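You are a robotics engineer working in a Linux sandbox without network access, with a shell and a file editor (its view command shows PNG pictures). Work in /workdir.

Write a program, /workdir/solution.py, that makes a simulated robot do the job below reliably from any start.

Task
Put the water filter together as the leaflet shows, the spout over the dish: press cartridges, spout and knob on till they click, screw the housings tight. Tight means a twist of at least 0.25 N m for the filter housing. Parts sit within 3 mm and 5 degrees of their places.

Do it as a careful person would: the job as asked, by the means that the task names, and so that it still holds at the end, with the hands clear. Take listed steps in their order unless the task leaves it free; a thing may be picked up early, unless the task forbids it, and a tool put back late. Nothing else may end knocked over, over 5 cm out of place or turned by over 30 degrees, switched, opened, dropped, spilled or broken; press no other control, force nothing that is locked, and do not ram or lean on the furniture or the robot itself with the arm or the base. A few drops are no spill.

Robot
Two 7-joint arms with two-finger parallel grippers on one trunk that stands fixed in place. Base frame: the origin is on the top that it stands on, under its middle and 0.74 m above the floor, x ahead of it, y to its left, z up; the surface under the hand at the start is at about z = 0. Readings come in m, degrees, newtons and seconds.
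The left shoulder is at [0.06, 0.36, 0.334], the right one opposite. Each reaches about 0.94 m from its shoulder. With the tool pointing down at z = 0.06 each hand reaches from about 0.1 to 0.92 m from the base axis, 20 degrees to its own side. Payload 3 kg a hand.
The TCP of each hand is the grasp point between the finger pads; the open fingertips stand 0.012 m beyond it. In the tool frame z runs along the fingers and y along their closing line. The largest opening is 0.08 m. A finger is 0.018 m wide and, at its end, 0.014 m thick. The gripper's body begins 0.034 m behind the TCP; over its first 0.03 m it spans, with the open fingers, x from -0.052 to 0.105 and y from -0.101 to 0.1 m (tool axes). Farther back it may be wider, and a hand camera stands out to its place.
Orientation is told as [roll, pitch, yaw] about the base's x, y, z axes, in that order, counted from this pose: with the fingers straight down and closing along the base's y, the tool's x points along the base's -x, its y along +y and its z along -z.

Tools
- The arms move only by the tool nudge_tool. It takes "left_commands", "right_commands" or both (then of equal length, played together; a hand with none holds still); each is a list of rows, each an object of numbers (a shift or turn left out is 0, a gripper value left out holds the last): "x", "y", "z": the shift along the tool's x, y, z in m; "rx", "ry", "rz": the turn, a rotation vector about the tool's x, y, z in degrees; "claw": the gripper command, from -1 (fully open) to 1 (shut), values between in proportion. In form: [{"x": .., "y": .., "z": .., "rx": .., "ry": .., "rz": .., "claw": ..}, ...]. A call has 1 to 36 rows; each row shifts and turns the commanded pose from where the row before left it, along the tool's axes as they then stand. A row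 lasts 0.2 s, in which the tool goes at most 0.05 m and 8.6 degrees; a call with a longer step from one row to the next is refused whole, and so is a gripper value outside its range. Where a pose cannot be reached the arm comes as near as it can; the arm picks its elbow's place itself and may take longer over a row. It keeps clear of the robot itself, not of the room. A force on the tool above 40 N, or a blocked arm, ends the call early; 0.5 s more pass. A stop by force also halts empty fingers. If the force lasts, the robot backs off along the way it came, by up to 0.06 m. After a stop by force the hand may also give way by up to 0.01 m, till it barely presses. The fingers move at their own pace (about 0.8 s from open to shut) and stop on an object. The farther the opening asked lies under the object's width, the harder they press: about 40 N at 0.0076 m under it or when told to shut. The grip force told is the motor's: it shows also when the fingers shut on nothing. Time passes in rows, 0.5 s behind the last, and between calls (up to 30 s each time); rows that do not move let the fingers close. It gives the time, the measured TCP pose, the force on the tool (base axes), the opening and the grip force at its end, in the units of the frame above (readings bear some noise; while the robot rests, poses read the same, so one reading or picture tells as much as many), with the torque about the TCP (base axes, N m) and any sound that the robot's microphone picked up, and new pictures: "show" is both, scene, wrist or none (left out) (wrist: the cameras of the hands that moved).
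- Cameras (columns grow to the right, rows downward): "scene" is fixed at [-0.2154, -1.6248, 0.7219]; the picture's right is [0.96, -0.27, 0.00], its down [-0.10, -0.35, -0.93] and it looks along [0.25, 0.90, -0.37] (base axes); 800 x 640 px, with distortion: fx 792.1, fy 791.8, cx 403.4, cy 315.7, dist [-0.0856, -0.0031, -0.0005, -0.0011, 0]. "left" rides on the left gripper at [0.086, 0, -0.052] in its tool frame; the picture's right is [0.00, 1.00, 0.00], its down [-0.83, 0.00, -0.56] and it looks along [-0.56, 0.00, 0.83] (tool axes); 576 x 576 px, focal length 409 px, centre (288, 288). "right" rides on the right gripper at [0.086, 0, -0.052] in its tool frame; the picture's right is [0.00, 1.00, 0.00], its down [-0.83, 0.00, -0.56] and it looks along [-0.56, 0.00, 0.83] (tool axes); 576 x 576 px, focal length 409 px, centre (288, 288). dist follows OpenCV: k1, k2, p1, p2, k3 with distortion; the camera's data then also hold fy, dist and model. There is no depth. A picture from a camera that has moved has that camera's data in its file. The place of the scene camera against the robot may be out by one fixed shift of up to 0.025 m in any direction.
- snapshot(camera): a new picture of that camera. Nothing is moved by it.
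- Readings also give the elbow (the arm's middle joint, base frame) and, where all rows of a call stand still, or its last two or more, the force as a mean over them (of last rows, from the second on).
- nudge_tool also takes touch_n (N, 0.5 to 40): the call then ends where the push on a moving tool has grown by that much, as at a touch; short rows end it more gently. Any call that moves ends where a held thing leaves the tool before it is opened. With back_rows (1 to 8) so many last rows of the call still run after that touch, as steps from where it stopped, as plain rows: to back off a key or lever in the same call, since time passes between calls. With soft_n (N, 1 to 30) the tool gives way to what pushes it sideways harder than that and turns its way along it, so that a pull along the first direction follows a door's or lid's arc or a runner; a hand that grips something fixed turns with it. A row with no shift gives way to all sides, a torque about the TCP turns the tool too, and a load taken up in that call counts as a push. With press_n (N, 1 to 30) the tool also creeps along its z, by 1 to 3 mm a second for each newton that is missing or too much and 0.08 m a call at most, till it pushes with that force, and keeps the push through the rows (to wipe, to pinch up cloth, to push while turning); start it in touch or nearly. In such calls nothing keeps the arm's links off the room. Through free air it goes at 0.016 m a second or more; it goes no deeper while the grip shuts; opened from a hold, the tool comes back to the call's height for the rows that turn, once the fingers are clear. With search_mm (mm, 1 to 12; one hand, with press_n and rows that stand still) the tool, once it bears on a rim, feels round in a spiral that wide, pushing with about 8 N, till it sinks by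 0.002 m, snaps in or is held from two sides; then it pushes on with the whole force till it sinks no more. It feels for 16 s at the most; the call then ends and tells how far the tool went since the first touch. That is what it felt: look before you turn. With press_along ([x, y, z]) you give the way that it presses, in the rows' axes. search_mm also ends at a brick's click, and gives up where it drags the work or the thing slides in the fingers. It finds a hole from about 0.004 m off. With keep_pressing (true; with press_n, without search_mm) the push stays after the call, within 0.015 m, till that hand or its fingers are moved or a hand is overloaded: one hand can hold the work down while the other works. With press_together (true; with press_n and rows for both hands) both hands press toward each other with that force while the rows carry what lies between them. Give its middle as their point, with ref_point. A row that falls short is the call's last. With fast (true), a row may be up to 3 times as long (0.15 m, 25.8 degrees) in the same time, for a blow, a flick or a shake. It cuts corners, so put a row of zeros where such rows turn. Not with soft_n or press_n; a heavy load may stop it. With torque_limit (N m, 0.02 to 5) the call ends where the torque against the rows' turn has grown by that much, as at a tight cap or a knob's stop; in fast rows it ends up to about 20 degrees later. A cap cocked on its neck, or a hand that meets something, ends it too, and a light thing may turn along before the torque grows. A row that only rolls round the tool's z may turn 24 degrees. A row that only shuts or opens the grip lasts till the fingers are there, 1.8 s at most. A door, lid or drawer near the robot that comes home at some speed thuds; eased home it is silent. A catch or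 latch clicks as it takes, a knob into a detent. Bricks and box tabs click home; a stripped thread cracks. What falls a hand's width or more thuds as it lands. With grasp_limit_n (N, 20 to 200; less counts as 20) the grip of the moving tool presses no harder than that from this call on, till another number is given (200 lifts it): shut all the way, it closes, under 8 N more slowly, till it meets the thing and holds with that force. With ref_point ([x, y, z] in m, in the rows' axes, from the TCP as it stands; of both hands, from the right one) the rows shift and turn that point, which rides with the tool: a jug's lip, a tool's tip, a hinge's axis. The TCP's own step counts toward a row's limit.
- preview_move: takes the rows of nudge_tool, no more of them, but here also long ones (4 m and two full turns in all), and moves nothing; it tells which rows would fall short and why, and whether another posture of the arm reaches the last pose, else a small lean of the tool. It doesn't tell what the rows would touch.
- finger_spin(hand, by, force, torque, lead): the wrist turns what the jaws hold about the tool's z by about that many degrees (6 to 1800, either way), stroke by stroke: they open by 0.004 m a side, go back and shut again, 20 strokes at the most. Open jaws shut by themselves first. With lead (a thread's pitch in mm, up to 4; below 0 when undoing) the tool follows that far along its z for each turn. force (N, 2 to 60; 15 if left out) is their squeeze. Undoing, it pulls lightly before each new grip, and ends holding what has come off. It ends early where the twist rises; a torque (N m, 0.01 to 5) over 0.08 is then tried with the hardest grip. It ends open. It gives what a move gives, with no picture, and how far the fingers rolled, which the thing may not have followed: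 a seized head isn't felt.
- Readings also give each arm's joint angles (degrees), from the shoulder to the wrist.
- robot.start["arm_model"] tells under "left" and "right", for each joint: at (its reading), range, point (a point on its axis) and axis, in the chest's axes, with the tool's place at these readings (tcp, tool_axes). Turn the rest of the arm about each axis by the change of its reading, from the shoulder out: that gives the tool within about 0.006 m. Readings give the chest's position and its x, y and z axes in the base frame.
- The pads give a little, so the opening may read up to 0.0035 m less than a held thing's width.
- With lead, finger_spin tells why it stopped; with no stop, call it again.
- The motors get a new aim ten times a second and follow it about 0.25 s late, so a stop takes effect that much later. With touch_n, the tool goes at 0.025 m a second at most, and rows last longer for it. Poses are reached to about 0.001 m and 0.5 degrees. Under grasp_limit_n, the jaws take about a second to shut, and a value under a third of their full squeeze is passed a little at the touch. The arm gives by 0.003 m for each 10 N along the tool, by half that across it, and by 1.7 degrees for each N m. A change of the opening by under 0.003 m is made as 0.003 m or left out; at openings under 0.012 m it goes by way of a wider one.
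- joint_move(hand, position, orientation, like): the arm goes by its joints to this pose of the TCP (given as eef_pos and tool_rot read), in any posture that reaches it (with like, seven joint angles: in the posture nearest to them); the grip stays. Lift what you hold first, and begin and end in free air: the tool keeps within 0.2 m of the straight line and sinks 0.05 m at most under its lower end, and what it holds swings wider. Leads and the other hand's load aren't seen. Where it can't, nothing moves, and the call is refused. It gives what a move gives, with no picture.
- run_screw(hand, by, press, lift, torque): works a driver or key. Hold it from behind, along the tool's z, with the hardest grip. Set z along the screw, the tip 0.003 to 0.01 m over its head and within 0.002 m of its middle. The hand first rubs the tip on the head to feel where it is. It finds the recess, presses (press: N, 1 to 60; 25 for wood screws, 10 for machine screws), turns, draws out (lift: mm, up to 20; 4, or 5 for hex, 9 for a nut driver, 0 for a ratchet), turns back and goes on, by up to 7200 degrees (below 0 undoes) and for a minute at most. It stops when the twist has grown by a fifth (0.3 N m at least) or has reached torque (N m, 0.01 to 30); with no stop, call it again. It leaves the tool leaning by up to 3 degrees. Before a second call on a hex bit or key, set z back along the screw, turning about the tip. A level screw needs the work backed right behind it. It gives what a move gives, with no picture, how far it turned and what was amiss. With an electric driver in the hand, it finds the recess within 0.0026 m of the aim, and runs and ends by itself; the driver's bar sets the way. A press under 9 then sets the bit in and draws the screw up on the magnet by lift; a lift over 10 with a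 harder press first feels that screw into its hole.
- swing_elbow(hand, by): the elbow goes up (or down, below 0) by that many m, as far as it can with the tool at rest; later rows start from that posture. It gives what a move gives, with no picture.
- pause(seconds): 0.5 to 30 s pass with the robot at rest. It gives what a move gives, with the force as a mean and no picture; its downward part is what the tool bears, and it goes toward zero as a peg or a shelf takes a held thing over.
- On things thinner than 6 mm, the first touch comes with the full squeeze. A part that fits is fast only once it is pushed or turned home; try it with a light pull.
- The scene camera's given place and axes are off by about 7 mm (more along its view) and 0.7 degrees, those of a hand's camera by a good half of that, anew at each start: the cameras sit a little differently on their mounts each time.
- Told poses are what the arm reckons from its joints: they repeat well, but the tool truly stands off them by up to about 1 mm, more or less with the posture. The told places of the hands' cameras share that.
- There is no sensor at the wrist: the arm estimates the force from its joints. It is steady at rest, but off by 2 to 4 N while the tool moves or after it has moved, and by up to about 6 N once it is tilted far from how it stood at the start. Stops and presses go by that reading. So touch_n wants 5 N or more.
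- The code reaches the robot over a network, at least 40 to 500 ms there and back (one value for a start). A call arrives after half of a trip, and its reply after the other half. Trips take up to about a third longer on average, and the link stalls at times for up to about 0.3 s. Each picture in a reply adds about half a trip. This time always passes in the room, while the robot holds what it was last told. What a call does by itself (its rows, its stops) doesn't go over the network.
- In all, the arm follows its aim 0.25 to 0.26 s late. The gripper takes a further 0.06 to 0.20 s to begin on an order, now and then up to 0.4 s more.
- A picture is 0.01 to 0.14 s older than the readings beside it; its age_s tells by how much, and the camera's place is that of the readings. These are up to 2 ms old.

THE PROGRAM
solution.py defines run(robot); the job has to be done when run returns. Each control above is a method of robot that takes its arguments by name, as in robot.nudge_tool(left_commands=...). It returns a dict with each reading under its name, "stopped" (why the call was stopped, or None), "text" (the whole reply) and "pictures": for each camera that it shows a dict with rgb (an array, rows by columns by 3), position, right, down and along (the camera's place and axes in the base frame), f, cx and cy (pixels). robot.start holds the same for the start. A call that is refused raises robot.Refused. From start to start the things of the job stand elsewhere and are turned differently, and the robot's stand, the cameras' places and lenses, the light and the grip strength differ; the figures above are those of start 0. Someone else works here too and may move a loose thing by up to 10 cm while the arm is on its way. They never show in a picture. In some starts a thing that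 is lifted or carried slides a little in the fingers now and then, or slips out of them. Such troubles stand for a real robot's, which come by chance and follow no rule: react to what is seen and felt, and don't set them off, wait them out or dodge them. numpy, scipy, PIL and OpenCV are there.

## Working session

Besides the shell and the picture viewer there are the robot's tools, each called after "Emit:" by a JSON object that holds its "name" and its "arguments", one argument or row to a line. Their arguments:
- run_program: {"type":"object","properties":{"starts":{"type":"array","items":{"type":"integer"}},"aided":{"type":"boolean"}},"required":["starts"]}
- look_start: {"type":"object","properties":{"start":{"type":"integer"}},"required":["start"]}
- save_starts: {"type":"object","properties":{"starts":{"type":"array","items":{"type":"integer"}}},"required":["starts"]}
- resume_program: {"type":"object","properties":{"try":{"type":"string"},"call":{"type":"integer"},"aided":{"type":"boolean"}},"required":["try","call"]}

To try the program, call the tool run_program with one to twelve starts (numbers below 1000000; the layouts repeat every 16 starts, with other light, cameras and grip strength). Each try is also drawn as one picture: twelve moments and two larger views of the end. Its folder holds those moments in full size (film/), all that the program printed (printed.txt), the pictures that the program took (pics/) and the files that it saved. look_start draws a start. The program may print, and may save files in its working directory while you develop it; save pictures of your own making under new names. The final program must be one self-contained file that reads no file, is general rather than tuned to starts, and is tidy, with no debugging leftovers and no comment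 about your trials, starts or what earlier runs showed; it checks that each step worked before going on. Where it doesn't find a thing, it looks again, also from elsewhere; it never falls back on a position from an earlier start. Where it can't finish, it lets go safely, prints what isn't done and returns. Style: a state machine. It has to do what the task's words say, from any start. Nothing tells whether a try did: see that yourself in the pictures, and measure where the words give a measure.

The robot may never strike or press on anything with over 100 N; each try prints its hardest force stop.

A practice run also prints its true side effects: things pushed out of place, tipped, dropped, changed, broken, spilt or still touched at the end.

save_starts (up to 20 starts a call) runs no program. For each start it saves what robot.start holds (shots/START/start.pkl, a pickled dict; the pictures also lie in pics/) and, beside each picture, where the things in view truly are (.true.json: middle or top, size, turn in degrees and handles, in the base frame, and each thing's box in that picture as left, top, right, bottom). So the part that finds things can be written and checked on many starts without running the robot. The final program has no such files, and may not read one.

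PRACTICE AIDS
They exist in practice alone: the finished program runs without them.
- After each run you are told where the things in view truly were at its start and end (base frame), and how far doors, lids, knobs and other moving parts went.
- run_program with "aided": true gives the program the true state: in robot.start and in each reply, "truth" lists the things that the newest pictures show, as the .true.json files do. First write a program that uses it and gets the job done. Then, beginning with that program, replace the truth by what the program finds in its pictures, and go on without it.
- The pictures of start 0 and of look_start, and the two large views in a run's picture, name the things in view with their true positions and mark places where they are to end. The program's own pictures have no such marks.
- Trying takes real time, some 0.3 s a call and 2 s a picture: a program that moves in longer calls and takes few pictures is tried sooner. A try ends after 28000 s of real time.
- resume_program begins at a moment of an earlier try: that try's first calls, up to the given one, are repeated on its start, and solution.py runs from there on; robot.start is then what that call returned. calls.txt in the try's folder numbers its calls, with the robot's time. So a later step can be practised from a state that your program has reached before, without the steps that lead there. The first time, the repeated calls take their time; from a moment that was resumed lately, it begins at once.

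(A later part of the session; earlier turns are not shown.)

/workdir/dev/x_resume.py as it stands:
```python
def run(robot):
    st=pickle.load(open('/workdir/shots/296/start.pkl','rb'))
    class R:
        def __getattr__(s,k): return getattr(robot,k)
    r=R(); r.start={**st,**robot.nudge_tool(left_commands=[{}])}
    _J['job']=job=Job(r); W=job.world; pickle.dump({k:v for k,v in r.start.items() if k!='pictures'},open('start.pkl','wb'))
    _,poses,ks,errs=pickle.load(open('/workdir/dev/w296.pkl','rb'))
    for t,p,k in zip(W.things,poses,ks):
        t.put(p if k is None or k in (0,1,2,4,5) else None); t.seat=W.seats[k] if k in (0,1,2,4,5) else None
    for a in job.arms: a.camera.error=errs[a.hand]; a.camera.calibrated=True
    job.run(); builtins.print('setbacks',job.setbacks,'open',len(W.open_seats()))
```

```bash
cd /workdir && for r in 030_start13 034_start117 041_start149; do echo "== $r"; ls runs/$r; grep -n -i "spin\|screw\|twist\|housing" runs/$r/printed.txt | cut -c1-220 | head -40; done
```

```text
== 030_start13
calls.txt
film
film.png
log.txt
pics
printed.txt
solution.py
start.pkl
view001.pkl
view002.pkl
view003.pkl
view004.pkl
view005.pkl
view006.pkl
view007.pkl
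view008.pkl
view009.pkl
view010.pkl
view011.pkl
view012.pkl
view013.pkl
view014.pkl
view015.pkl
view016.pkl
view017.pkl
view018.pkl
view019.pkl
view020.pkl
view021.pkl
view022.pkl
view023.pkl
view024.pkl
view025.pkl
view026.pkl
view027.pkl
view028.pkl
view029.pkl
view030.pkl
view031.pkl
view032.pkl
view033.pkl
view034.pkl
view035.pkl
view036.pkl
view037.pkl
view038.pkl
view039.pkl
view040.pkl
view041.pkl
view042.pkl
view043.pkl
view044.pkl
view045.pkl
view046.pkl
view047.pkl
view048.pkl
view049.pkl
view050.pkl
view051.pkl
view052.pkl
view053.pkl
view054.pkl
view055.pkl
view056.pkl
view057.pkl
view058.pkl
view059.pkl
view060.pkl
view061.pkl
view062.pkl
view063.pkl
view064.pkl
view065.pkl
view066.pkl
view067.pkl
view068.pkl
view069.pkl
view070.pkl
view071.pkl
view072.pkl
view073.pkl
view074.pkl
view075.pkl
view076.pkl
view077.pkl
view078.pkl
view079.pkl
view080.pkl
view081.pkl
view082.pkl
view083.pkl
view084.pkl
view085.pkl
view086.pkl
view087.pkl
view088.pkl
view089.pkl
view090.pkl
view091.pkl
view092.pkl
view093.pkl
view094.pkl
view095.pkl
view096.pkl
view097.pkl
view098.pkl
view099.pkl
view100.pkl
view101.pkl
view102.pkl
== 034_start117
calls.txt
film
film.png
log.txt
pics
printed.txt
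solution.py
start.pkl
view001.pkl
view002.pkl
view003.pkl
view004.pkl
view005.pkl
view006.pkl
view007.pkl
view008.pkl
view009.pkl
view010.pkl
view011.pkl
view012.pkl
view013.pkl
view014.pkl
view015.pkl
view016.pkl
view017.pkl
view018.pkl
view019.pkl
view020.pkl
view021.pkl
view022.pkl
view023.pkl
view024.pkl
view025.pkl
view026.pkl
view027.pkl
view028.pkl
view029.pkl
view030.pkl
view031.pkl
view032.pkl
view033.pkl
view034.pkl
view035.pkl
view036.pkl
view037.pkl
view038.pkl
view039.pkl
view040.pkl
view041.pkl
view042.pkl
view043.pkl
view044.pkl
view045.pkl
view046.pkl
view047.pkl
view048.pkl
view049.pkl
view050.pkl
view051.pkl
view052.pkl
view053.pkl
view054.pkl
view055.pkl
view056.pkl
view057.pkl
view058.pkl
view059.pkl
view060.pkl
view061.pkl
view062.pkl
view063.pkl
view064.pkl
view065.pkl
view066.pkl
view067.pkl
view068.pkl
view069.pkl
view070.pkl
view071.pkl
view072.pkl
view073.pkl
view074.pkl
view075.pkl
view076.pkl
view077.pkl
view078.pkl
view079.pkl
view080.pkl
view081.pkl
view082.pkl
view083.pkl
view084.pkl
view085.pkl
view086.pkl
view087.pkl
view088.pkl
view089.pkl
view090.pkl
view091.pkl
view092.pkl
view093.pkl
view094.pkl
view095.pkl
view096.pkl
view097.pkl
view098.pkl
view099.pkl
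view100.pkl
view101.pkl
view102.pkl
view103.pkl
view104.pkl
view105.pkl
view106.pkl
view107.pkl
view108.pkl
view109.pkl
view110.pkl
view111.pkl
view112.pkl
view113.pkl
view114.pkl
view115.pkl
view116.pkl
view117.pkl
view118.pkl
view119.pkl
view120.pkl
view121.pkl
view122.pkl
view123.pkl
== 041_start149
calls.txt
film
film.png
log.txt
preview1.pkl
printed.txt
solution.py
start.pkl
view001.pkl
view002.pkl
view003.pkl
view004.pkl
view005.pkl
view006.pkl
view007.pkl
view008.pkl
view009.pkl
view010.pkl
view011.pkl
view012.pkl
view013.pkl
view014.pkl
view015.pkl
view016.pkl
view017.pkl
view018.pkl
view019.pkl
view020.pkl
view021.pkl
view022.pkl
view023.pkl
view024.pkl
view025.pkl
view026.pkl
view027.pkl
view028.pkl
view029.pkl
view030.pkl
view031.pkl
view032.pkl
view033.pkl
view034.pkl
view035.pkl
view036.pkl
view037.pkl
view038.pkl
view039.pkl
view040.pkl
view041.pkl
view042.pkl
view043.pkl
view044.pkl
view045.pkl
view046.pkl
view047.pkl
view048.pkl
view049.pkl
view050.pkl
view051.pkl
view052.pkl
view053.pkl
view054.pkl
view055.pkl
view056.pkl
view057.pkl
view058.pkl
view059.pkl
view060.pkl
view061.pkl
view062.pkl
view063.pkl
view064.pkl
view065.pkl
view066.pkl
view067.pkl
view068.pkl
view069.pkl
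view070.pkl
view071.pkl
view072.pkl
view073.pkl
view074.pkl
view075.pkl
view076.pkl
view077.pkl
view078.pkl
view079.pkl
view080.pkl
view081.pkl
view082.pkl
view083.pkl
view084.pkl
view085.pkl
view086.pkl
view087.pkl
view088.pkl
view089.pkl
view090.pkl
view091.pkl
view092.pkl
view093.pkl
view094.pkl
view095.pkl
view096.pkl
view097.pkl
view098.pkl
view099.pkl
view100.pkl
view101.pkl
view102.pkl
view103.pkl
view104.pkl
view105.pkl
view106.pkl
view107.pkl
view108.pkl
view109.pkl
view110.pkl
view111.pkl
view112.pkl
view113.pkl
view114.pkl
view115.pkl
view116.pkl
view117.pkl
view118.pkl
view119.pkl
view120.pkl
view121.pkl
view122.pkl
view123.pkl
view124.pkl
view125.pkl
view126.pkl
view127.pkl
```

```bash
cd /workdir && for r in 066_start293 072_start309 072_start317; do echo "== $r"; cat runs/$r/printed.txt | cut -c1-200; grep -n "finger_spin" -B6 runs/$r/calls.txt | cut -c1-190 | head -70; done
```

```text
== 066_start293
Setback: the white cartridge doesn't click
Setback: the housing isn't in the fingers
Setback: the housing doesn't screw down
418-418 833.4 s preview_move
419-419 838.9 s nudge_tool
420-420 839.0 s snapshot
421-421 840.3 s nudge_tool
422-422 844.6 s nudge_tool
423-423 847.8 s nudge_tool
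424:424 918.7 s finger_spin
--
458-458 981.5 s preview_move
459-459 987.9 s nudge_tool
460-460 988.0 s snapshot
461-461 989.4 s nudge_tool
462-462 993.6 s nudge_tool
463-463 996.8 s nudge_tool
464:464 999.8 s finger_spin
465:465 1000.8 s finger_spin
466:466 1005.2 s finger_spin
467:467 1014.8 s finger_spin
--
469-469 1018.8 s preview_move
470-470 1024.7 s nudge_tool
471-471 1024.8 s snapshot
472-472 1026.2 s nudge_tool
473-473 1030.4 s nudge_tool
474-474 1033.6 s nudge_tool
475:475 1096.8 s finger_spin
--
509-509 1165.0 s preview_move
510-510 1171.6 s nudge_tool
511-511 1171.8 s snapshot
512-512 1173.1 s nudge_tool
513-513 1177.4 s nudge_tool
514-514 1180.5 s nudge_tool
515:515 1262.1 s finger_spin
== 072_start309
Setback: the housing doesn't screw down
Setback: stopped in row 7 (left hand): the held thing left the tool; the commanded pose is now the measured one
399-399 809.0 s preview_move
400-400 815.1 s nudge_tool
401-401 815.3 s snapshot
402-402 816.7 s nudge_tool
403-403 821.0 s nudge_tool
404-404 824.4 s nudge_tool
405:405 893.8 s finger_spin
--
439-439 957.8 s preview_move
440-440 964.3 s nudge_tool
441-441 964.5 s snapshot
442-442 965.9 s nudge_tool
443-443 970.1 s nudge_tool
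444-444 973.4 s nudge_tool
445:445 1040.0 s finger_spin
446:446 1060.5 s finger_spin
447:447 1127.5 s finger_spin
--
469-469 1183.3 s nudge_tool
470-470 1183.5 s preview_move
471-471 1183.7 s snapshot
472-472 1185.1 s nudge_tool
473-473 1188.2 s nudge_tool
474-474 1189.7 s nudge_tool
475:475 1250.0 s finger_spin
--
512-512 1334.1 s nudge_tool
513-513 1335.8 s nudge_tool
514-514 1336.0 s snapshot
515-515 1337.4 s nudge_tool
516-516 1341.7 s nudge_tool
517-517 1345.0 s nudge_tool
518:518 1413.3 s finger_spin
== 072_start317
Setback: stopped in row 7 (left hand): the held thing left the tool; the commanded pose is now the measured one
Setback: the white cartridge isn't where it was put
Setback: stopped in row 6 (left hand): the held thing left the tool; the commanded pose is now the measured one
Setback: the housing doesn't screw down
Setback: the housing doesn't go onto its seat
Setback: the housing doesn't go onto its seat
414-414 840.9 s preview_move
415-415 846.9 s nudge_tool
416-416 847.0 s snapshot
417-417 848.4 s nudge_tool
418-418 852.7 s nudge_tool
419-419 855.8 s nudge_tool
420:420 925.1 s finger_spin
--
458-458 991.4 s preview_move
459-459 997.0 s nudge_tool
460-460 997.1 s snapshot
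461-461 998.5 s nudge_tool
462-462 1002.8 s nudge_tool
463-463 1005.9 s nudge_tool
464:464 1075.6 s finger_spin
--
496-496 1127.5 s preview_move
497-497 1134.2 s nudge_tool
498-498 1134.3 s snapshot
499-499 1135.8 s nudge_tool
500-500 1140.0 s nudge_tool
501-501 1143.2 s nudge_tool
502:502 1207.8 s finger_spin
503:503 1245.3 s finger_spin
504:504 1310.2 s finger_spin
--
541-541 1384.1 s preview_move
542-542 1390.6 s nudge_tool
543-543 1390.7 s snapshot
544-544 1392.1 s nudge_tool
545-545 1396.3 s nudge_tool
546-546 1399.5 s nudge_tool
547:547 1470.9 s finger_spin
```

```bash
cd /workdir && for r in 030_start13 034_start117 041_start149; do echo "== $r"; grep -n -i "spin\|twist\|rolled\|screw" runs/$r/log.txt | cut -c1-250 | head -24; done
```

```text
== 030_start13
122:   stopped: the twist at the wrist rose to the torque asked for
123:   screwed (1100, 0.5) True h -2.0 ['fingers rolled: 893.0']
136:   stopped: the twist at the wrist rose to the torque asked for
137:   screwed (1100, 0.5) True h 0.0 ['fingers rolled: 890.0']
151:   screwed (1100, 0.5) False h 5.8 ['fingers rolled: 31.0']
152:   screwed (700, 0.5) False h 2.1 ['fingers rolled: 700.0']
154:   screwed (-1400, 1.0) False h 14.0 ['fingers rolled: -880.0']
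155:!! Setback: the housing doesn't screw down
156:   (v83 in screw)
160:   stopped: the twist at the wrist rose to the torque asked for
161:   screwed (1100, 0.5) True h -0.8 ['fingers rolled: 890.0']
== 034_start117
135:   stopped: the twist at the wrist rose to the torque asked for
136:   screwed (1100, 0.5) True h -0.2 ['fingers rolled: 915.0']
158:   stopped: the twist at the wrist rose to the torque asked for
159:   screwed (1100, 0.5) True h 0.3 ['fingers rolled: 939.0']
178:   stopped: the twist at the wrist rose to the torque asked for
179:   screwed (1100, 0.5) True h 3.7 ['fingers rolled: 950.0']
180:   screwed (-1400, 1.0) False h 10.8 ['fingers rolled: -920.0']
181:!! Setback: the housing doesn't screw down
182:   (v98 in screw)
190:   stopped: the twist at the wrist rose to the torque asked for
191:   screwed (1100, 0.5) True h -8.3 ['fingers rolled: 925.0']
== 041_start149
184:   stopped: the twist at the wrist rose to the torque asked for
185:   screwed (1100, 0.5) (897.0, True) h -0.4 ['fingers rolled: 897.0']
200:   screwed (1100, 0.5) (140.0, False) h 27.4 ['fingers rolled: 140.0']
202:   screwed (1100, 0.5) (0.0, False) h 27.4 ['fingers rolled: 0.0']
204:   screwed (1100, 0.5) (0.0, False) h 27.4 ['fingers rolled: 0.0']
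206:   screwed (-1400, 1.0) (0.0, False) h 27.4 ['fingers rolled: 0.0']
207:!! Setback: the housing doesn't screw down
208:   (v97 in screw)
216:   stopped: the twist at the wrist rose to the torque asked for
217:   screwed (1100, 0.5) (862.0, True) h -8.2 ['fingers rolled: 862.0']
231:   stopped: the twist at the wrist rose to the torque asked for
232:   screwed (1100, 0.5) (881.0, True) h -1.0 ['fingers rolled: 881.0']
```

```bash
cd /workdir && grep -n "def sits" -A22 src/*.py | cut -c1-170; grep -n "def settle" -A22 src/*.py | cut -c1-170; cat dev/mkres.sh; cat dev/build.sh
```

```text
src/55_world.py:303:    def sits(self, part, views):
src/55_world.py-304-        """Whether the pictures show a fitted part on its seat."""
src/55_world.py-305-        found = self.fit(part, part.pose, views, ON_A_SEAT)
src/55_world.py-306-        pose, support = self.rehook(part, found, views, ON_A_SEAT) if part.shape is SPOUT else found
src/55_world.py-307-        return support > 0.3 and not differ(pose, part.pose, 0.003, 4.5)
src/55_world.py-308-
src/55_world.py-309-    def orient(self, part, views):
src/55_world.py-310-        """Turns the model of a round part end for end where the pictures show it so. Returns the evidence."""
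src/55_world.py-311-        if part.shape in (RING, SPOUT):
src/55_world.py-312-            return 1.0
src/55_world.py-313-        tests = [band_evidence] * (part.shape.height > 0.05) + [face_evidence]
src/55_world.py-314-        others = self.solids(part)
src/55_world.py-315-        votes = [(test(view, part.shape, part.pose, others), length(origin(view.pose) - part.middle))
src/55_world.py-316-                 for view in views for test in tests]
src/55_world.py-317-        evidence = sum(vote * (0.4 / distance) ** 2 for vote, distance in votes)
src/55_world.py-318-        if evidence < -0.2:
src/55_world.py-319-            part.put(self.fit(part, part.pose @ part.shape.flipped, views)[0])
src/55_world.py-320-        return evidence
src/55_world.py-321-
src/55_world.py-322-    def find_base(self, views):
src/55_world.py-323-        """Finds the base, and with it how the cameras sit."""
src/55_world.py-324-        for guess in Search(BASE, views, TRUNK, cell=0.005).guesses((0.15, 0.7, -0.45, 0.45), [UPRIGHT], 1):
src/55_world.py-325-            pose, support = calibrate(views, guess, TRUNK)
src/55_world.py:284:    def settle(self, thing, pose, views):
src/55_world.py-285-        """Fits the thing flat on its support; where it can't lie so, or hardly looks so, also raised and leaning."""
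src/55_world.py-286-        flat, support = self.refit(thing, pose, views)
src/55_world.py-287-        room = thing not in self.parts or self.overlap(thing, flat) < 0.004
src/55_world.py-288-        if room and (support > (0.8 if thing.shape is RING else 0.5) or thing not in self.parts):
src/55_world.py-289-            return flat, support
src/55_world.py-290-        starts = [moved(flat, rise * UP) for rise in (0, 0.006)]
src/55_world.py-291-        if thing.shape is RING:
src/55_world.py-292-            starts += [moved(turn(2, heading) @ RING.leaning(25), origin(pose)) for heading in range(0, 360, 45)]
src/55_world.py-293-            starts.append(moved(pose, (NECK_TOP - DECK) * UP))
src/55_world.py-294-        found = [self.fit(thing, start, views, ANY_WAY) for start in starts]
src/55_world.py-295-        for start in [pose, flat, *moved(pose, circle(0, 0, 0, 0.008, 6))]:
src/55_world.py-296-            found.append(self.fit(thing, self.rested(thing, start), views, ANY_WAY))
src/55_world.py-297-        free, _ = max(found, key=lambda entry: entry[1])
src/55_world.py-298-        found += [self.fit(thing, start, views, ANY_WAY) for start in (free, self.rested(thing, free))]
src/55_world.py-299-        free, better = max(found, key=lambda entry: self.credit(thing, *entry))
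src/55_world.py-300-        sunk = max(0, -clearance([TABLE], carry_balls(free, thing.shape.balls)).min())
src/55_world.py-301-        return (moved(free, sunk * UP), better) if not room or better > support + 0.15 else (flat, support)
src/55_world.py-302-
src/55_world.py-303-    def sits(self, part, views):
src/55_world.py-304-        """Whether the pictures show a fitted part on its seat."""
src/55_world.py-305-        found = self.fit(part, part.pose, views, ON_A_SEAT)
src/55_world.py-306-        pose, support = self.rehook(part, found, views, ON_A_SEAT) if part.shape is SPOUT else found
#!/bin/bash
# mkres.sh start "fitted seats" : resume harness from dev/w<start>.pkl
cat > /workdir/dev/x_resume.py <<P
def run(robot):
    st=pickle.load(open('/workdir/shots/$1/start.pkl','rb'))
    class R:
        def __getattr__(s,k): return getattr(robot,k)
    r=R(); r.start={**st,**robot.nudge_tool(left_commands=[{}])}
    _J['job']=job=Job(r); W=job.world; pickle.dump({k:v for k,v in r.start.items() if k!='pictures'},open('start.pkl','wb'))
    _,poses,ks,errs=pickle.load(open('/workdir/dev/w$1.pkl','rb'))
    for t,p,k in zip(W.things,poses,ks):
        t.put(p if k is None or k in $2 else None); t.seat=W.seats[k] if k in $2 else None
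    for a in job.arms: a.camera.error=errs[a.hand]; a.camera.calibrated=True
    job.run(); builtins.print('setbacks',job.setbacks,'open',len(W.open_seats()))
P
bash /workdir/dev/build.sh dev/x_resume.py
#!/bin/bash
# build.sh [final | extra dev files...]
cd /workdir; python3 - "$@" <<'P'
import glob,sys
parts=[open(f).read().rstrip('\n')+'\n' for f in sorted(glob.glob('src/*.py'))]
if 'final' not in sys.argv: parts+=[open(f).read() for f in ['dev/hooks.py']+sys.argv[1:]]
open('solution.py','w').write('\n\n'.join(parts))
P
python3 -m py_compile solution.py
```

```bash
cd /workdir && sed -n 1,272p src/70_job.py
```

```text
# ---------------------------------------------------------------------------
# The job, as a state machine. Each state is a method that returns the next state.
# ---------------------------------------------------------------------------
class State(Enum):
    SURVEY = auto()
    CHOOSE = auto()
    APPROACH = auto()
    GRASP = auto()
    PUSH = auto()
    TAMP = auto()
    CARRY = auto()
    ALIGN = auto()
    SET_DOWN = auto()
    FIT = auto()
    PRESS = auto()
    SCREW = auto()
    RELEASE = auto()
    CHECK = auto()
    REVIEW = auto()
    LOOK_AGAIN = auto()
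    RECOVER = auto()
    LEAVE = auto()
    END = auto()


MOST_SETBACKS, MOST_PLANS, MOST_TRIES = 40, 120, 3
TIGHT, LEAST_TURN = 0.5, 720
# Where the left camera stops to see the whole table (x, y, z, heading, lean); the right one mirrors it.
SURVEY_STOPS = ((0.30, 0.62, 0.50, 40, 42), (0.45, 0.36, 0.52, 0, 34), (0.38, 0.22, 0.50, -10, 52),
                (0.27, 0.08, 0.48, -60, 34), (0.42, 0.06, 0.52, -90, 34), (0.38, -0.10, 0.50, -20, 34),
                (0.40, 0.0, 0.50, 40, 34))
# Further stops of a repeated survey, for the far corners of the table.
CORNER_STOPS = ((0.54, 0.52, 0.50, 90, 34), (0.40, 0.52, 0.48, 10, 8))


def survey_pose(side, x, y, z, heading, lean):
    rotation = turn(2, side * heading) @ turn(1, lean) @ TOOL_DOWN
    return moved(rotation, [x, side * y, z] - origin(rotation @ Camera.MOUNT))


class Job:
    def __init__(self, robot):
        self.robot, self.world = robot, World()
        self.arms = [Arm(robot, hand) for hand in ("left", "right")]
        self.planner = Planner(self.world, self.arms)
        self.plan = self.hold = self.place = self.goal = self.missing = self.last_seen = None
        self.setbacks = self.plans = self.dead_ends = 0
        self.replans = self.failed_tries = 0

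    def run(self):
        state = State.SURVEY
        while state is not State.END:
            try:
                state = getattr(self, state.name.lower())()
            except Exception as trouble:
                state = self.setback(trouble, State.END if state is State.LEAVE else State.RECOVER)
            if self.setbacks > MOST_SETBACKS and state is not State.END:
                state = State.LEAVE
        for seat in self.world.open_seats():
            print(f"Not done: a {seat.shape.name} isn't fitted.")

    def setback(self, trouble, state):
        self.setbacks += 1
        print(f"Setback: {trouble}")
        return state

    # Moving and looking.

    def send_home(self, arm):
        if arm.parked:
            return
        self.arm = arm
        route = self.planner.way_home(arm)
        arm.stuck = True
        if route:
            arm.follow(route)
        else:
            arm.go(in_the_open(arm.pose, LEVELS[-2]))
            arm.hop(arm.easiest(arm.park))
        arm.stuck = False

    def call_on(self, arm):
        """Gives the table to this arm."""
        for other in self.arms:
            if other is not arm:
                self.send_home(other)
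        self.arm = arm

    def start_out(self, arm, goal, route, width=None):
        self.call_on(arm)
        self.goal = goal
        if width is not None:
            arm.grip(width)
        arm.follow(route, goal)

    def look_at(self, point, distance, count, leans=(0, 17, 34), arms=None):
        """Pictures of a point from several sides."""
        views = []
        for _ in range(count):
            found = self.planner.viewpoint(arms or self.arms, point, distance, leans, views)
            if found:
                self.start_out(*found)
                views.append(self.arm.look())
        return views

    def sweep(self, stops, offset):
        """Pictures of the whole table from high above it."""
        views = []
        for arm in self.arms:
            self.call_on(arm)
            self.send_home(arm)
            arm.grip(0.08)
            relief = find_hop(arm, arm.pose, arm.posture, arm.park, arm.park, hand_balls(0.08), self.planner.solids())
            if relief and arm.chain.strain(arm.posture) > 1.0:
                arm.follow(relief)
            for stop in stops:
                arm.travel(line(arm.pose, moved(survey_pose(arm.side, *stop), offset), 0.045), exactly=False)
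                views.append(arm.look())
        return views

    def miss(self, part, place):
        """Gives up the part's known pose, to look for it round the place."""
        self.missing, self.last_seen, part.seat = part, place, None
        part.put(None)
        return State.LOOK_AGAIN

    def lose(self, part, trouble):
        return self.setback(f"the {part.shape.name} {trouble}", self.miss(part, part.middle))

    # The states.

    def survey(self):
        """Finds the base, the cameras' errors and all that is loose."""
        world, first = self.world, self.world.base.pose is None
        if first:
            for arm in self.arms:
                arm.go(raised(arm.pose, arm.park[2, 3]), 0.045)
        stops = SURVEY_STOPS if first else CORNER_STOPS + SURVEY_STOPS
        views = self.sweep(stops, 0.03 * np.array([0, (self.dead_ends + 1) % 3 - 1, 0]))
        if first:
            world.find_base(views)
            if world.base.pose is None:
                return self.dead_end("the base isn't found")
        world.search_anew(views)
        if first:
            world.read_labels(views)
            for arm in self.arms[::-1]:
                views += self.look_at(carry(world.base.pose, np.array([[0, 0.03, DECK]]))[0], 0.22, 3, (0,), [arm])
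            world.base.put(calibrate(views, world.base.pose, world.solids(world.base))[0])
            for thing in world.things[1:]:
                if thing.pose is not None:
                    thing.put(world.settle(thing, thing.pose, views)[0])
        return State.CHOOSE

    def dead_end(self, trouble):
        self.dead_ends += 1
        self.planner.failures.clear()
        for part in self.world.parts:
            part.set_aside = min(part.set_aside, 1)
        return self.setback(trouble, State.SURVEY if self.dead_ends < 4 else State.LEAVE)

    def choose(self):
        world = self.world
        self.plans += 1
        if self.plans > MOST_PLANS:
            return State.LEAVE
        if not world.open_seats():
            return State.REVIEW
        if not world.due():
            return self.dead_end(f"no {world.open_seats()[0].shape.name} is found")
        parked = all(arm.parked for arm in self.arms)
        self.plan = self.planner.next_plan(last_resort=parked and self.dead_ends > 0)
        if self.plan:
            return State.TAMP if isinstance(self.plan, Tamp) else State.APPROACH
        if parked:
            return self.dead_end(f"there is no way to the {world.due()[0].shape.name}")
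        for arm in self.arms:
            self.send_home(arm)
        return State.CHOOSE

    def approach(self):
        """Brings the hand over the part and makes sure that it still lies as planned."""
        plan, world = self.plan, self.world
        arm, part = plan.arm, plan.part
        self.start_out(arm, plan.tool, plan.route, plan.opening)
        if isinstance(plan, Transfer) and not arm.in_reach(plan.onward.legs[0]):
            raise Halt("the way on is out of reach")
        view, planned = arm.look(), part.pose
        pose, support = world.refit(part, planned, [view])
        found_again = part is self.missing and length(part.middle - self.last_seen) < 0.004
        if support < 0.3 and not found_again or self.replans > 3:
            self.replans = 0
            self.planner.note_failure(arm, plan.tool)
            return self.lose(part, "isn't where it was")
        if support >= 0.3:
            part.put(pose)
            world.orient(part, [view])
        self.goal = part.pose @ invert(planned) @ plan.tool
        self.replans += 1
        if differ(self.goal, plan.tool, 0.006 * self.replans, 6 * self.replans):
            return State.CHOOSE
        self.replans = 0
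        arm.go(moved(self.goal, APPROACH * UP))
        if arm.feel(self.goal) > 0.003:
            raise Halt("the fingers met something")
        return State.PUSH if isinstance(plan, Push) else State.GRASP

    def grasp(self):
        arm, plan = self.arm, self.plan
        arm.grip(0)
        if not arm.holds(plan.grip.width):
            raise Halt(f"the {plan.part.shape.name} isn't in the fingers")
        self.hold, self.place, self.failed_tries, arm.clicked = plan.grip.tool, plan.part.pose, 0, False
        if plan.part.shape is HOUSING and plan.target.seat and plan.target.seat is self.world.stuck_on(plan.part):
            self.place = self.world.seat_pose(plan.target.seat)
            return State.SCREW
        arm.go(moved(self.goal, APPROACH * UP), 0.015)
        return State.CARRY

    def push(self):
        arm, plan = self.arm, self.plan
        start, way = origin(arm.pose), unit(plan.offset)
        plan.part.set_aside += 1
        arm.feel(moved(self.goal, plan.offset), force=15)
        place = plan.part.middle + origin(arm.pose) - start
        arm.go(moved(arm.pose, -0.008 * way))
        arm.rise(APPROACH)
        return self.miss(plan.part, place)

    def tamp(self):
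        arm, plan = self.plan.arm, self.plan
        self.start_out(arm, plan.tool, plan.route, plan.opening)
        arm.go(plan.tool)
        arm.feel(moved(plan.tool, -0.028 * UP), 0.003, 12)
        arm.go(moved(plan.tool, 0.03 * UP))
        plan.part.seat = plan.seat
        plan.part.put(self.world.seat_pose(plan.seat))
        return State.CHECK

    def carry(self):
        """Brings the part over its target; where that keeps going wrong, over the table, to be taken anew."""
        arm, plan, planner = self.arm, self.plan, self.planner
        solids = planner.solids(plan.part)
        wanted = [plan.target] if self.failed_tries < MOST_TRIES * (1 if plan.target.seat else 2) else []
        fallbacks = planner.fallbacks(plan.part, solids) if self.failed_tries < 2 * MOST_TRIES else []
        for target in itertools.chain(wanted, fallbacks):
            costs = planner.placings(arm, plan.part, self.hold, plan.grip, target, solids)
            found = planner.carry_route(arm, plan.part, self.hold, plan.grip, target, costs, solids)
            if found:
                plan.target, (self.place, route) = target, found
                self.goal = self.place @ self.hold
                arm.follow(route, self.goal, step=GENTLE)
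                return State.ALIGN
        planner.note_failure(arm, plan.tool)
        self.put_down_here()
        return self.lose(plan.part, "can't be carried on")

    def align(self):
        """Sees how the part sits in the fingers, and where its seat is in the same picture."""
        arm, part, seat, world = self.arm, self.plan.part, self.plan.target.seat, self.world
        if not arm.holds(self.plan.grip.width):
            raise Halt(f"the {part.shape.name} has left the fingers")
        view, planned = arm.look(), self.goal
        pose, support = locate(part.shape, arm.pose @ invert(self.hold), [view], [], IN_HAND, arm.pose)
        if seat and part.set_aside < 2 and support < (0.5 if part.shape is SPOUT else 0.3):
            self.failed_tries = MOST_TRIES
            return self.setback(f"the {part.shape.name} isn't held as planned", State.CARRY)
        if support > 0.3:
            self.hold = invert(pose) @ arm.pose
        self.goal = self.place @ self.hold
        if differ(self.goal, planned, 0.012, 8):
```

```bash
cd /workdir && sed -n 409,520p src/70_job.py; grep -n "ON_A_SEAT\|^NEARLY_FIXED\|^ANY_WAY\|IN_HAND" src/*.py | cut -c1-200; grep -n "Seat(" -B1 -A1 src/*.py | cut -c1-200
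```

```text
    def recover(self):
        """Draws the hand back after a move that went wrong."""
        arm = self.arm
        if self.goal is not None:
            self.planner.note_failure(arm, self.goal)
        self.goal = None
        if self.hold is not None and arm.holds(self.plan.grip.width):
            if arm.clicked and self.plan.target.seat:
                return State.RELEASE
            self.failed_tries += 1
            arm.feel(raised(arm.pose, (self.place @ self.hold)[2, 3] + self.plan.target.hover), force=30)
            return State.CARRY
        dropped, self.hold = self.hold, None
        if self.plan and arm is self.plan.arm:
            arm.grip(self.plan.opening)
        arm.feel(raised(arm.pose, min(arm.pose[2, 3] + APPROACH, 0.25)), force=30)
        if self.plan is None or self.plan.part.pose is None:
            return State.SURVEY
        if dropped is not None:
            self.plan.part.put(arm.pose @ invert(dropped))
        if self.plan.part.seat or length(origin(arm.pose) - self.plan.part.middle) > 0.15:
            return State.CHOOSE
        return self.miss(self.plan.part, self.plan.part.middle * [1, 1, 0])

    def leave(self):
        """Puts down what is still held and takes both hands away."""
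        if self.hold is not None:
            self.put_down_here()
        for arm in self.arms:
            self.send_home(arm)
        return State.END


def run(robot):
    Job(robot).run()
src/55_world.py:5:NEARLY_FIXED = (0.001, 0.001, 0.001, 0.001, 0.001, 0.003)
src/55_world.py:7:ANY_WAY = (0.01, 0.01, 0.008, 0.2, 0.2, 0.3)
src/55_world.py:8:IN_HAND = (0.004, 0.002, 0.004, 0.02, 0.1, 0.02)
src/55_world.py:9:ON_A_SEAT = (0.003, 0.003, 0.006, 0.03, 0.03, 0.1)
src/55_world.py:305:        found = self.fit(part, part.pose, views, ON_A_SEAT)
src/55_world.py:306:        pose, support = self.rehook(part, found, views, ON_A_SEAT) if part.shape is SPOUT else found
src/55_world.py:392:        found = [self.fit(part, start, views, ON_A_SEAT) for start in starts
src/70_job.py:265:        pose, support = locate(part.shape, arm.pose @ invert(self.hold), [view], [], IN_HAND, arm.pose)
src/55_world.py-33-    """The seats in the leaflet's order, given the cartridge for each neck."""
src/55_world.py:34:    return ([Seat(1, RING, (*neck, DECK), 0.03, 0.002, 0.0195) for neck in NECKS]
src/55_world.py:35:            + [Seat(2, shape, (*neck, DECK), 0.04, 0.0145) for shape, neck in zip(cartridges, NECKS)]
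src/55_world.py:36:            + [Seat(3, HOUSING, (*neck, 0.038), 0.095, 0.0115) for neck in NECKS]
src/55_world.py:37:            + [Seat(4, DISH, (*RECESS, 0.022), 0.045, 0.004), Seat(5, SPOUT, (*SPOUT_POST, DECK), 0.04, 0.012),
src/55_world.py:38:               Seat(6, KNOB, (*KNOB_POST, DECK), 0.035, 0.008)])
src/55_world.py-39-
```

```bash
cd /workdir && cat dev/hooks.py | cut -c1-220 | head -90; sed -n 115,165p runs/034_start117/log.txt | cut -c1-200; ls -d runs/*/ | while read d; do [ -f $d/view050.pkl ] && echo -n "$(basename $d) "; done; df -h /workdir | tail -1
```

```text
# ---- development hooks ----
import pickle, time, traceback, builtins
_log=open('log.txt','w'); _J={'n':0,'clock':0,'calls':0,'truth':None,'state':''}
def LOG(*a): _log.write(' '.join(str(x) for x in a)+'\n'); _log.flush()
def mm(v): return '('+' '.join('%.1f'%x for x in np.ravel(v)*1000)+')'
np.set_printoptions(suppress=True)
MOST_SETBACKS=20
def print(*a): LOG('!!',*a)
_read=Arm.read
def read(self,reply):
    _J['clock']=reply.get('clock',0); t=reply.get('text','')
    if reply.get('stopped') and 'as much as was asked' not in reply['stopped']: LOG('   stopped:',reply['stopped'][:160])
    if 'heard' in t: LOG('   '+t[t.index('heard'):].split('\n')[0][:80])
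    _J['last']=reply
    return _read(self,reply)
Arm.read=read
def look(self):
    r=self.robot.snapshot(camera=self.hand); p=r['pictures'][self.hand]; v=View(p,self.camera,self.pose,self.width); v.n=_J['n']=_J['n']+1
    job=_J['job']; T=r.get('truth'); _J['truth']=T['things'] if isinstance(T,dict) else T
    pickle.dump(dict(pic={**p,'rgb':cv2.imencode('.png',np.asarray(p['rgb'],np.uint8))[1]},hand=self.hand,tool=self.pose,width=self.width,error=self.camera.error,state=_J['state'],
        things=[t.pose for t in job.world.things],seats=[None if t.seat is None else job.world.seats.index(t.seat) for t in job.world.things],hold=job.hold,place=job.place,
        part=job.plan and job.world.things.index(job.plan.part),truth=_J['truth'],arms=[(a.pose,a.posture) for a in job.arms]),open('view%03d.pkl'%v.n,'wb'))
    return v
Arm.look=look
_fit=fit
def fit(shape,pose,views,solids,freedom,frame=None,search=0.006):
    out,sup=_fit(shape,pose,views,solids,freedom,frame,search)
    if _J['state']=='align':
        F=np.eye(4) if frame is None else frame; c=lambda P: carry(P,shape.middle[None])[0]; tr=''
        if _J['truth'] and shape is not BASE:
            t=min(_J['truth'],key=lambda t: length(np.array(t['centre'])-c(out))); tr='truth-fit '+mm(np.array(t['centre'])-c(out))
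        if shape is not BASE or sup<0.6 or length(c(out)-c(pose))>0.0008: LOG('   v%s fit %s d%s rot%s sup %.2f'%(views[0].n if views else '-',shape.name[:5],mm((c(out)-c(pose))@F[:3,:3]),np.degrees(Rotation.from_matrix(
    return out,sup
def _wrap(cls,name,after):
    f=getattr(cls,name)
    def g(self,*a,**k):
        r=f(self,*a,**k); after(self,r,*a,**k); return r
    setattr(cls,name,g)
_wrap(Arm,'feel',lambda s,r,pose,*a,**k: LOG('   feel off',mm(origin(s.pose)-origin(pose))) if _J['state']!='approach' and not (_J['state'] in('fit','set_down') and pose[2,3]-_J['job'].goal[2,3]>0.015) or r>0.002 else No
_wrap(Arm,'press',lambda s,r,f,**k: LOG('   press',f,k or '','h %.1f'%(1000*_J['job'].height()),_J['last']['text'].partition('since the first')[2].split('\n')[0] if k else ''))
_wrap(Arm,"grip",lambda s,r,w,*a: LOG('   width %.4f'%s.width) if w==0 else None)
_wrap(Arm,'hop',lambda s,r,q: LOG('   hop err' if np.abs(s.posture-q).max()<0.1 else '!! hop off',np.degrees(np.abs(s.posture-q)).max().round()))
_hop=Arm.hop
def _h(s,q):
    try: _hop(s,q)
    except s.robot.Refused: LOG('   hop refused',s.hand,np.degrees(s.posture).round(),np.degrees(q).round(),origin(s.pose).round(2),origin(s.chain.tool(q)).round(2)); raise
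Arm.hop=_h
_wrap(World,'orient',lambda s,r,p,v: LOG('   orient %s %.2f'%(p.shape.name[:5],r)) if p.shape not in(RING,SPOUT) and r<1 and (len(v)==1 or abs(r)<1) else None)
_wrap(Arm,'twist',lambda s,r,*a: LOG('   screwed',a,r,'h %.1f'%(1000*_J['job'].height()),[l for l in _J['last']['text'].split('\n') if 'roll' in l or 'twist' in l][:1]))
def _settled(s,r,thing,pose,views,state='check'):
    if _J['state']!=state: return
    c=lambda P: carry(P,thing.shape.middle[None])[0]; tr=''
    if _J['truth']: tr='truth-fit '+mm(min((np.array(t['centre'])-c(r[0]) for t in _J['truth']),key=length))
    LOG('   v%d %s d%s turn %.0f sup %.2f'%(views[0].n,state[:5],mm(c(r[0])-c(pose)),np.degrees(np.arccos(np.clip(r[0][:3,2]@pose[:3,2],-1,1))),r[1]),tr)
def _seatfit(s,r,thing,pose,views,freedom=None,*a,**k):
    if freedom is ON_A_SEAT and (_J['state'] in('check','review') and thing.shape is not SPOUT or r[1]>0.55):
        LOG('   v%d seatfit %s %s d%s turn %.1f s %.2f'%(views[0].n if views else 0,_J['state'],thing.shape.name[:5],mm(origin(r[0])-origin(pose)),np.degrees(length(turn_between(pose,r[0]))),r[1]))
_wrap(World,'fit',_seatfit)
_wrap(World,'settle',_settled); _wrap(World,'refit',lambda *a: _settled(*a,'approach'))
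def _plan(s,p,**k):
    if p is None: return LOG('NO PLAN')
    d='%s %s at %s'%(p.arm.hand,p.part.shape.name,p.part.middle.round(3))
    if isinstance(p,Tamp): LOG('PLAN %.0fs tamp'%_J['clock'],d)
    elif isinstance(p,Push): LOG('PLAN %.0fs push'%_J['clock'],d,p.offset.round(3),p.tool[:3,2].round(2))
    else: LOG('PLAN %.0fs'%_J['clock'],d,'grip z%.0f tilt %.0f'%(p.grip.tool[2,3]*1000,math.degrees(math.acos(np.clip(-p.grip.tool[2,2],-1,1)))),'-> seat' if p.target.seat else '-> up' if upright(p.target.places[0]) else
_wrap(Planner,'next_plan',_plan)
def _surveyed(s,r):
    LOG('SURVEYED',[x.shape.name[:5] for x in s.world.seats[3:6]],'missing',[t.shape.name for t in s.world.things if t.pose is None],'base',None if s.world.base.pose is None else mm(origin(s.world.base.pose)),[mm(origin(
_wrap(Job,'survey',_surveyed)
def _sb(s,r,trouble,state):
    if not isinstance(trouble,(str,Halt,s.robot.Refused)): LOG(traceback.format_exc()); builtins.print('ERROR',repr(trouble)[:100]); s.setbacks+=10
    if s.arm and _J['state']!='check': LOG('   (v%d in %s)'%(s.arm.look().n,_J['state']))
_wrap(Job,'setback',_sb)
def in_reach(self,poses,*onward):
    marks=np.unique(np.linspace(0,len(poses)-1,24).round().astype(int)); P=np.array([*poses[marks],*onward])
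    t=self.robot.preview_move(**{f"{self.hand}_commands":self.rows(P)})['text']
    if 'every row is in reach' in t: return True
    _J['pv']=_J.get('pv',0)+1; pickle.dump((self.hand,self.posture,P,t),open('preview%d.pkl'%_J['pv'],'wb'))
    LOG('   preview',_J['pv'],'of',len(P),t[:230].replace('\n',' ')); return False
Arm.in_reach=in_reach
for _s in State:
    if _s is not State.END:
        def _mk(name,f):
            def g(self):
                _J['state']=name
                if name in('recover','look_again','leave','survey'): LOG(name.upper())
                return f(self)
            return g
        setattr(Job,_s.name.lower(),_mk(_s.name.lower(),getattr(Job,_s.name.lower())))
def run(robot):
   v71 appro d(-0.5 -0.4 -0.0) turn 0 sup 0.68 truth-fit (-0.3 0.6 0.5)
   width 0.0331
   v72 fit green d(-0.7 0.2 -0.3) rot[ 0 -1  0] sup 0.89 truth-fit (-0.3 0.6 0.3)
   feel off (0.5 -0.5 13.2)
   press 15  h 5.6 
   press 22  h 4.3 
   heard: snap
   press 30  h 0.7 
   v73 seatfit check green d(1.1 -0.3 0.2) turn 0.1 s 0.72
PLAN 831s left housing at [0.489 0.37  0.028] grip z49 tilt 75 -> up
   v74 appro d(-0.1 -0.4 -0.0) turn 0 sup 0.79 truth-fit (-0.2 0.6 -0.2)
   width 0.0551
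   v75 fit housi d(-0.7 -0.1 -0.6) rot[0 2 0] sup 1.00 truth-fit (-0.2 -0.4 0.9)
   feel off (0.6 0.6 5.9)
   v76 check d(2.2 2.3 -0.0) turn 0 sup 0.67 truth-fit (-1.2 -1.1 0.0)
PLAN 865s left housing at [0.372 0.512 0.049] grip z92 tilt 0 -> seat
   v77 appro d(-0.9 -1.0 -0.0) turn 0 sup 0.76 truth-fit (-0.3 -0.0 0.0)
   width 0.0553
   v78 fit housi d(0.9 -0.1 -0.7) rot[0 0 0] sup 0.72 truth-fit (0.8 0.4 0.1)
   feel off (0.4 0.2 10.0)
   stopped: the twist at the wrist rose to the torque asked for
   screwed (1100, 0.5) True h -0.2 ['fingers rolled: 915.0']
   v79 seatfit check housi d(-0.1 0.5 -0.2) turn 0.3 s 0.83
PLAN 970s left housing at [0.6   0.479 0.028] grip z82 tilt 48 -> up
   v80 appro d(-0.7 0.7 -0.0) turn 0 sup 0.92 truth-fit (0.1 -0.3 -0.2)
   width 0.0555
   stopped: stopped in row 23 (left hand): the held thing left the tool; the commanded pose is now the measured one
!! Setback: stopped in row 23 (left hand): the held thing left the tool; the commanded pose is now the measured one
   (v81 in carry)
RECOVER
   feel off (-0.4 -0.2 -0.3)
LOOK_AGAIN
PLAN 1021s left housing at [0.597 0.487 0.028] grip z82 tilt 75 -> up
   v85 appro d(-0.2 0.4 0.0) turn 0 sup 0.89 truth-fit (-0.0 0.4 -0.2)
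   width 0.0547
   v86 fit housi d(-1.0 0.0 -1.6) rot[ 0 -1  0] sup 0.75 truth-fit (-0.8 -1.2 1.6)
   feel off (0.4 0.7 4.9)
   v87 check d(0.8 -0.1 -0.0) turn 0 sup 0.70 truth-fit (-0.8 -0.6 0.0)
PLAN 1070s left housing at [0.491 0.47  0.049] grip z92 tilt 0 -> seat
   v88 appro d(-0.7 -1.3 -0.0) turn 0 sup 0.86 truth-fit (-0.1 0.6 0.0)
   width 0.0549
   v89 fit housi d(-0.3 0.3 -0.9) rot[0 1 0] sup 0.66 truth-fit (0.4 -0.1 -0.1)
   feel off (0.2 0.3 10.1)
   stopped: the twist at the wrist rose to the torque asked for
   screwed (1100, 0.5) True h 0.3 ['fingers rolled: 939.0']
   v90 seatfit check housi d(0.3 0.3 -0.2) turn 0.2 s 0.79
PLAN 1169s left housing at [0.232 0.639 0.028] grip z82 tilt 60 -> up
   v91 appro d(-1.6 -0.3 -0.0) turn 0 sup 0.83 truth-fit (0.2 0.6 -0.2)
   width 0.0553
   v92 fit housi d(1.2 -0.2 0.1) rot[0 1 0] sup 0.81 truth-fit (-1.1 -0.4 0.1)
   feel off (0.1 0.2 26.8)
019_start1 020_start4 021_start1 021_start4 022_start1 022_start4 023_start1 023_start2 023_start4 023_start9 025_start0 025_start10 025_start4 025_start5 025_start6 025_start8 026_start1 026_start7 027_start0 027_start1 027_start11 027_start12 027_start2 027_start3 030_start13 030_start15 030_start33 030_start36 031_start14 031_start36 031_start38 031_start41 032_start48 032_start49 032_start50 032_start51 032_start53 032_start55 032_start56 032_start58 032_start59 032_start60 032_start61 032_start63 033_start52 033_start54 033_start55 033_start57 033_start62 033_start64 033_start66 033_start68 033_start69 033_start71 033_start72 033_start74 034_start101 034_start117 034_start69 034_start85 035_start80 035_start81 035_start82 035_start83 035_start84 035_start86 035_start87 035_start88 035_start89 035_start90 035_start91 035_start92 036_start102 036_start103 036_start105 036_start109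 036_start110 036_start96 036_start97 036_start99 037_start120 038_start120 039_start121 039_start122 039_start123 039_start124 039_start125 039_start126 039_start127 039_start128 039_start129 039_start130 039_start131 039_start132 040_start138 041_start140 041_start141 041_start142 041_start143 041_start144 041_start145 041_start146 041_start147 041_start148 041_start149 041_start150 041_start151 042_start152 042_start153 042_start154 042_start155 042_start156 042_start157 042_start158 042_start159 042_start160 042_start161 042_start162 042_start163 043_start164 044_start165 044_start166 044_start167 044_start168 044_start169 044_start170 044_start171 044_start172 044_start173 044_start174 044_start175 044_start176 045_start157 045_start176 050_start200 050_start206 050_start216 050_start217 050_start218 050_start219 050_start220 050_start221 050_start222 050_start223 050_start224 050_start225 051_start200 051_start219 051_start226 051_start227 051_start228 051_start229 051_start230 051_start231 051_start232 051_start233 051_start234 051_start235 059_start236 059_start237 059_start238 059_start239 059_start240 059_start241 059_start242 059_start243 059_start244 059_start245 059_start246 059_start247 060_start245 060_start248 060_start249 060_start250 060_start251 060_start252 060_start253 060_start254 060_start255 060_start256 060_start258 061_start256 061_start257 065_start271 065_start272 065_start273 065_start274 065_start275 065_start276 065_start277 065_start278 065_start279 065_start280 065_start281 065_start282 070_start296 /dev/vda        252G   24G   58G  29% /
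```

```bash
cd /workdir && sed -n 225,283p src/55_world.py; sed -n 380,400p src/55_world.py; ls dev; sed -n 1,40p dev/ev.sh
```

```text
        last = self.seats_for(part)[0].step if part else self.seats[-1].step
        return [solid.placed(self.seat_pose(seat)) for seat in self.open_seats()
                if seat.step <= last and not (part and self.seats_for(part) == [seat]) for solid in seat.shape.solids]

    def fit(self, thing, pose, views, freedom=ON_ITS_SUPPORT, search=0.006):
        """Fits the thing to the nearest views that show it. Returns the pose and the share borne out."""
        others = self.solids(thing)
        corners = carry(pose, np.vstack([solid.corners for solid in thing.shape.solids]))
        worth = [view.shows(corners, []).mean() / length(origin(view.pose) - corners.mean(0)) for view in views]
        best = [views[i] for i in np.argsort(worth)[::-1][:6] if worth[i] > 0]
        return locate(thing.shape, pose, best, others, freedom, search=search)

    def overlap(self, part, pose):
        """How deep the part would stand in other things."""
        return -clearance(self.solids(part) + [TABLE], carry_balls(pose, part.shape.balls)).min()

    def credit(self, thing, pose, support):
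        """A fit's support, less for a part that would stand in other things."""
        return support - 20 * max(self.overlap(thing, pose) - 0.004, 0) if thing in self.parts else support

    def rested(self, part, pose):
        """The pose, leaning from this one, in which the part lies lowest on what is under it."""
        middle = carry(pose, part.shape.middle[None])[0]
        roll, pitch, height = grid(np.arange(-42, 43, 6), np.arange(-42, 43, 6), np.arange(0.004, 0.07, 0.002))
        poses = moved(turn(0, roll) @ turn(1, pitch) @ moved(pose, -middle), middle * [1, 1, 0] + height[:, None] * UP)
        depths = -clearance(self.solids(part) + [TABLE], carry_balls(poses, part.shape.balls), 0.0).min(-1)
        return poses[np.argmin(height + 5 * depths + 5e-5 * np.hypot(roll, pitch))]

    def refit(self, thing, pose, views):
        """Fits the thing on its support or on the bare table; where it fits poorly, also from places round about."""
        found = [self.fit(thing, pose, views)]
        if thing in self.parts:
            flat = laid_flat(thing.shape, pose)
            if np.abs(flat - pose)[2, 2:].sum() > 0.001 and self.overlap(thing, flat) < 0.004:
                found.append(self.fit(thing, flat, views))
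        starts = list(moved(pose, circle(0, 0, 0, 0.006, 6))) if found[0][1] < 0.6 else []
        if found[0][1] < 0.85 and abs(pose[2, 2]) < 0.3 and thing.shape in CARTRIDGES + [HOUSING, DISH]:
            starts += [pose @ shift(z=along) for along in (-0.018, -0.009, 0.009, 0.018)]
            if thing.shape not in CARTRIDGES:
                starts += [pose @ shift(z=along) @ thing.shape.flipped for along in (-0.008, 0, 0.008)]
        found += [self.fit(thing, start, views, search=0.004) for start in starts]
        best = max(found, key=lambda entry: self.credit(thing, *entry) + 0.05 * (entry is found[0]))
        if thing.shape is DISH and abs(pose[2, 2]) < 0.3:
            swung = moved(turn(2, np.arange(-20, 21, 10)) @ moved(best[0], -origin(best[0])), origin(best[0]))
            return max((self.fit(thing, start, views) for start in swung), key=lambda entry: entry[1])
        return self.rehook(thing, best, views, ON_ITS_SUPPORT) if thing.shape is SPOUT else best

    def rehook(self, spout, found, views, freedom):
        """Turns a fitted spout about its stem where more edges speak for its hook there, and fewer against it."""
        def evidence(pose, support):
            shown = sum(len(visible_outline(view, SPOUT, pose, self.solids(spout))[0]) for view in views)
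            return (support - 0.25) * shown

        deepest = max(self.overlap(spout, found[0]), 0) + 0.004
        others = [self.fit(spout, start, views, freedom, 0.004) for start in other_hooks(found[0])
                  if self.overlap(spout, start) < deepest]
        best = max(others, key=lambda entry: evidence(*entry), default=found)
        return best if best[1] > found[1] + 0.03 and evidence(*best) > 1.1 * evidence(*found) else found

        guesses = Search(thing.shape, views, self.solids()).guesses(self.round_base(0.45, 0.36, 0.5), [UPRIGHT], 1)
        pose, support = self.refit(thing, guesses[0], views) if guesses else (None, 0)
        thing.put(pose if support > 0.35 else None)

    def look_on_seats(self, part, views):
        """Finds a part that has fallen onto a seat. A dish that lies flat in its recess is fitted by that."""
        free = [seat for seat in self.open_seats() if seat.shape is part.shape]
        leans = [UPRIGHT] + other_hooks(UPRIGHT) * (part.shape is SPOUT)
        if part.shape in CARTRIDGES:
            leans += [turn(2, heading) @ turn(1, lean) for lean, step in ((5, 60), (13, 30))
                      for heading in range(0, 360, step)]
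        starts = [self.seat_pose(seat) @ shift(z=0.7 * seat.entered) @ lean for seat in free for lean in leans]
        found = [self.fit(part, start, views, ON_A_SEAT) for start in starts
                 if any(view.shows(carry(start, part.shape.balls[:, :3]), []).all() for view in views)]
        pose, support = max(found, key=lambda entry: entry[1], default=(None, 0))
        if support > (0.55 if part.shape in (SPOUT, HOUSING) else 0.68):
            part.put(pose)
            if self.orient(part, views) > 0 and part.shape is DISH:
                part.seat = None if differ(pose, self.seat_pose(free[0]), 0.003, 4) else free[0]

    def look_for(self, part, views):
base0.py
build.sh
cal.pkl
cams262.pkl
cands.py
cands.sh
carts.py
chaos.py
cover.py
cshow.py
cv.py
data.py
dishfit.py
drops.py
e_reach.py
edit.py
ep.py
ep.sh
epd.py
episodes.pkl
epv.py
ev.sh
evalvis.py
exp.sh
fitbase.py
fs.py
fs.sh
held.py
heldv.py
hooks.py
jit.py
jt.sh
kin0.py
lane.py
last.py
lg.sh
lib.py
lres.py
lshow.py
meas.py
mem.py
mini.py
mkres.sh
mont.py
mouth.py
others.py
plansim.py
prof.py
ps.sh
psall.sh
pv.py
rebuilt.py
resurvey.py
ringmap.py
rolls.py
rv.py
seq.py
slide.py
slips.py
slog.py
spfit.py
spins.py
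sres.py
st.sh
stress.py
survey0.py
upend.py
w262.pkl
w296.pkl
w298.pkl
why.py
world16.pkl
world17.pkl
world18.pkl
world19.pkl
world20.pkl
world21.pkl
world22.pkl
world23.pkl
world24.pkl
world25.pkl
world26.pkl
world27.pkl
world28.pkl
world29.pkl
world30.pkl
world31.pkl
x_arms.py
x_drop.py
x_resume.py
x_ringoff.py
cd /workdir
(OMP_NUM_THREADS=1 python3 dev/evalvis.py 16 17 18 19 20 21 22 23 > /tmp/a.txt 2>&1 & OMP_NUM_THREADS=1 python3 dev/evalvis.py 24 25 26 27 28 29 30 31 > /tmp/b.txt 2>&1; wait); cat /tmp/a.txt /tmp/b.txt
```

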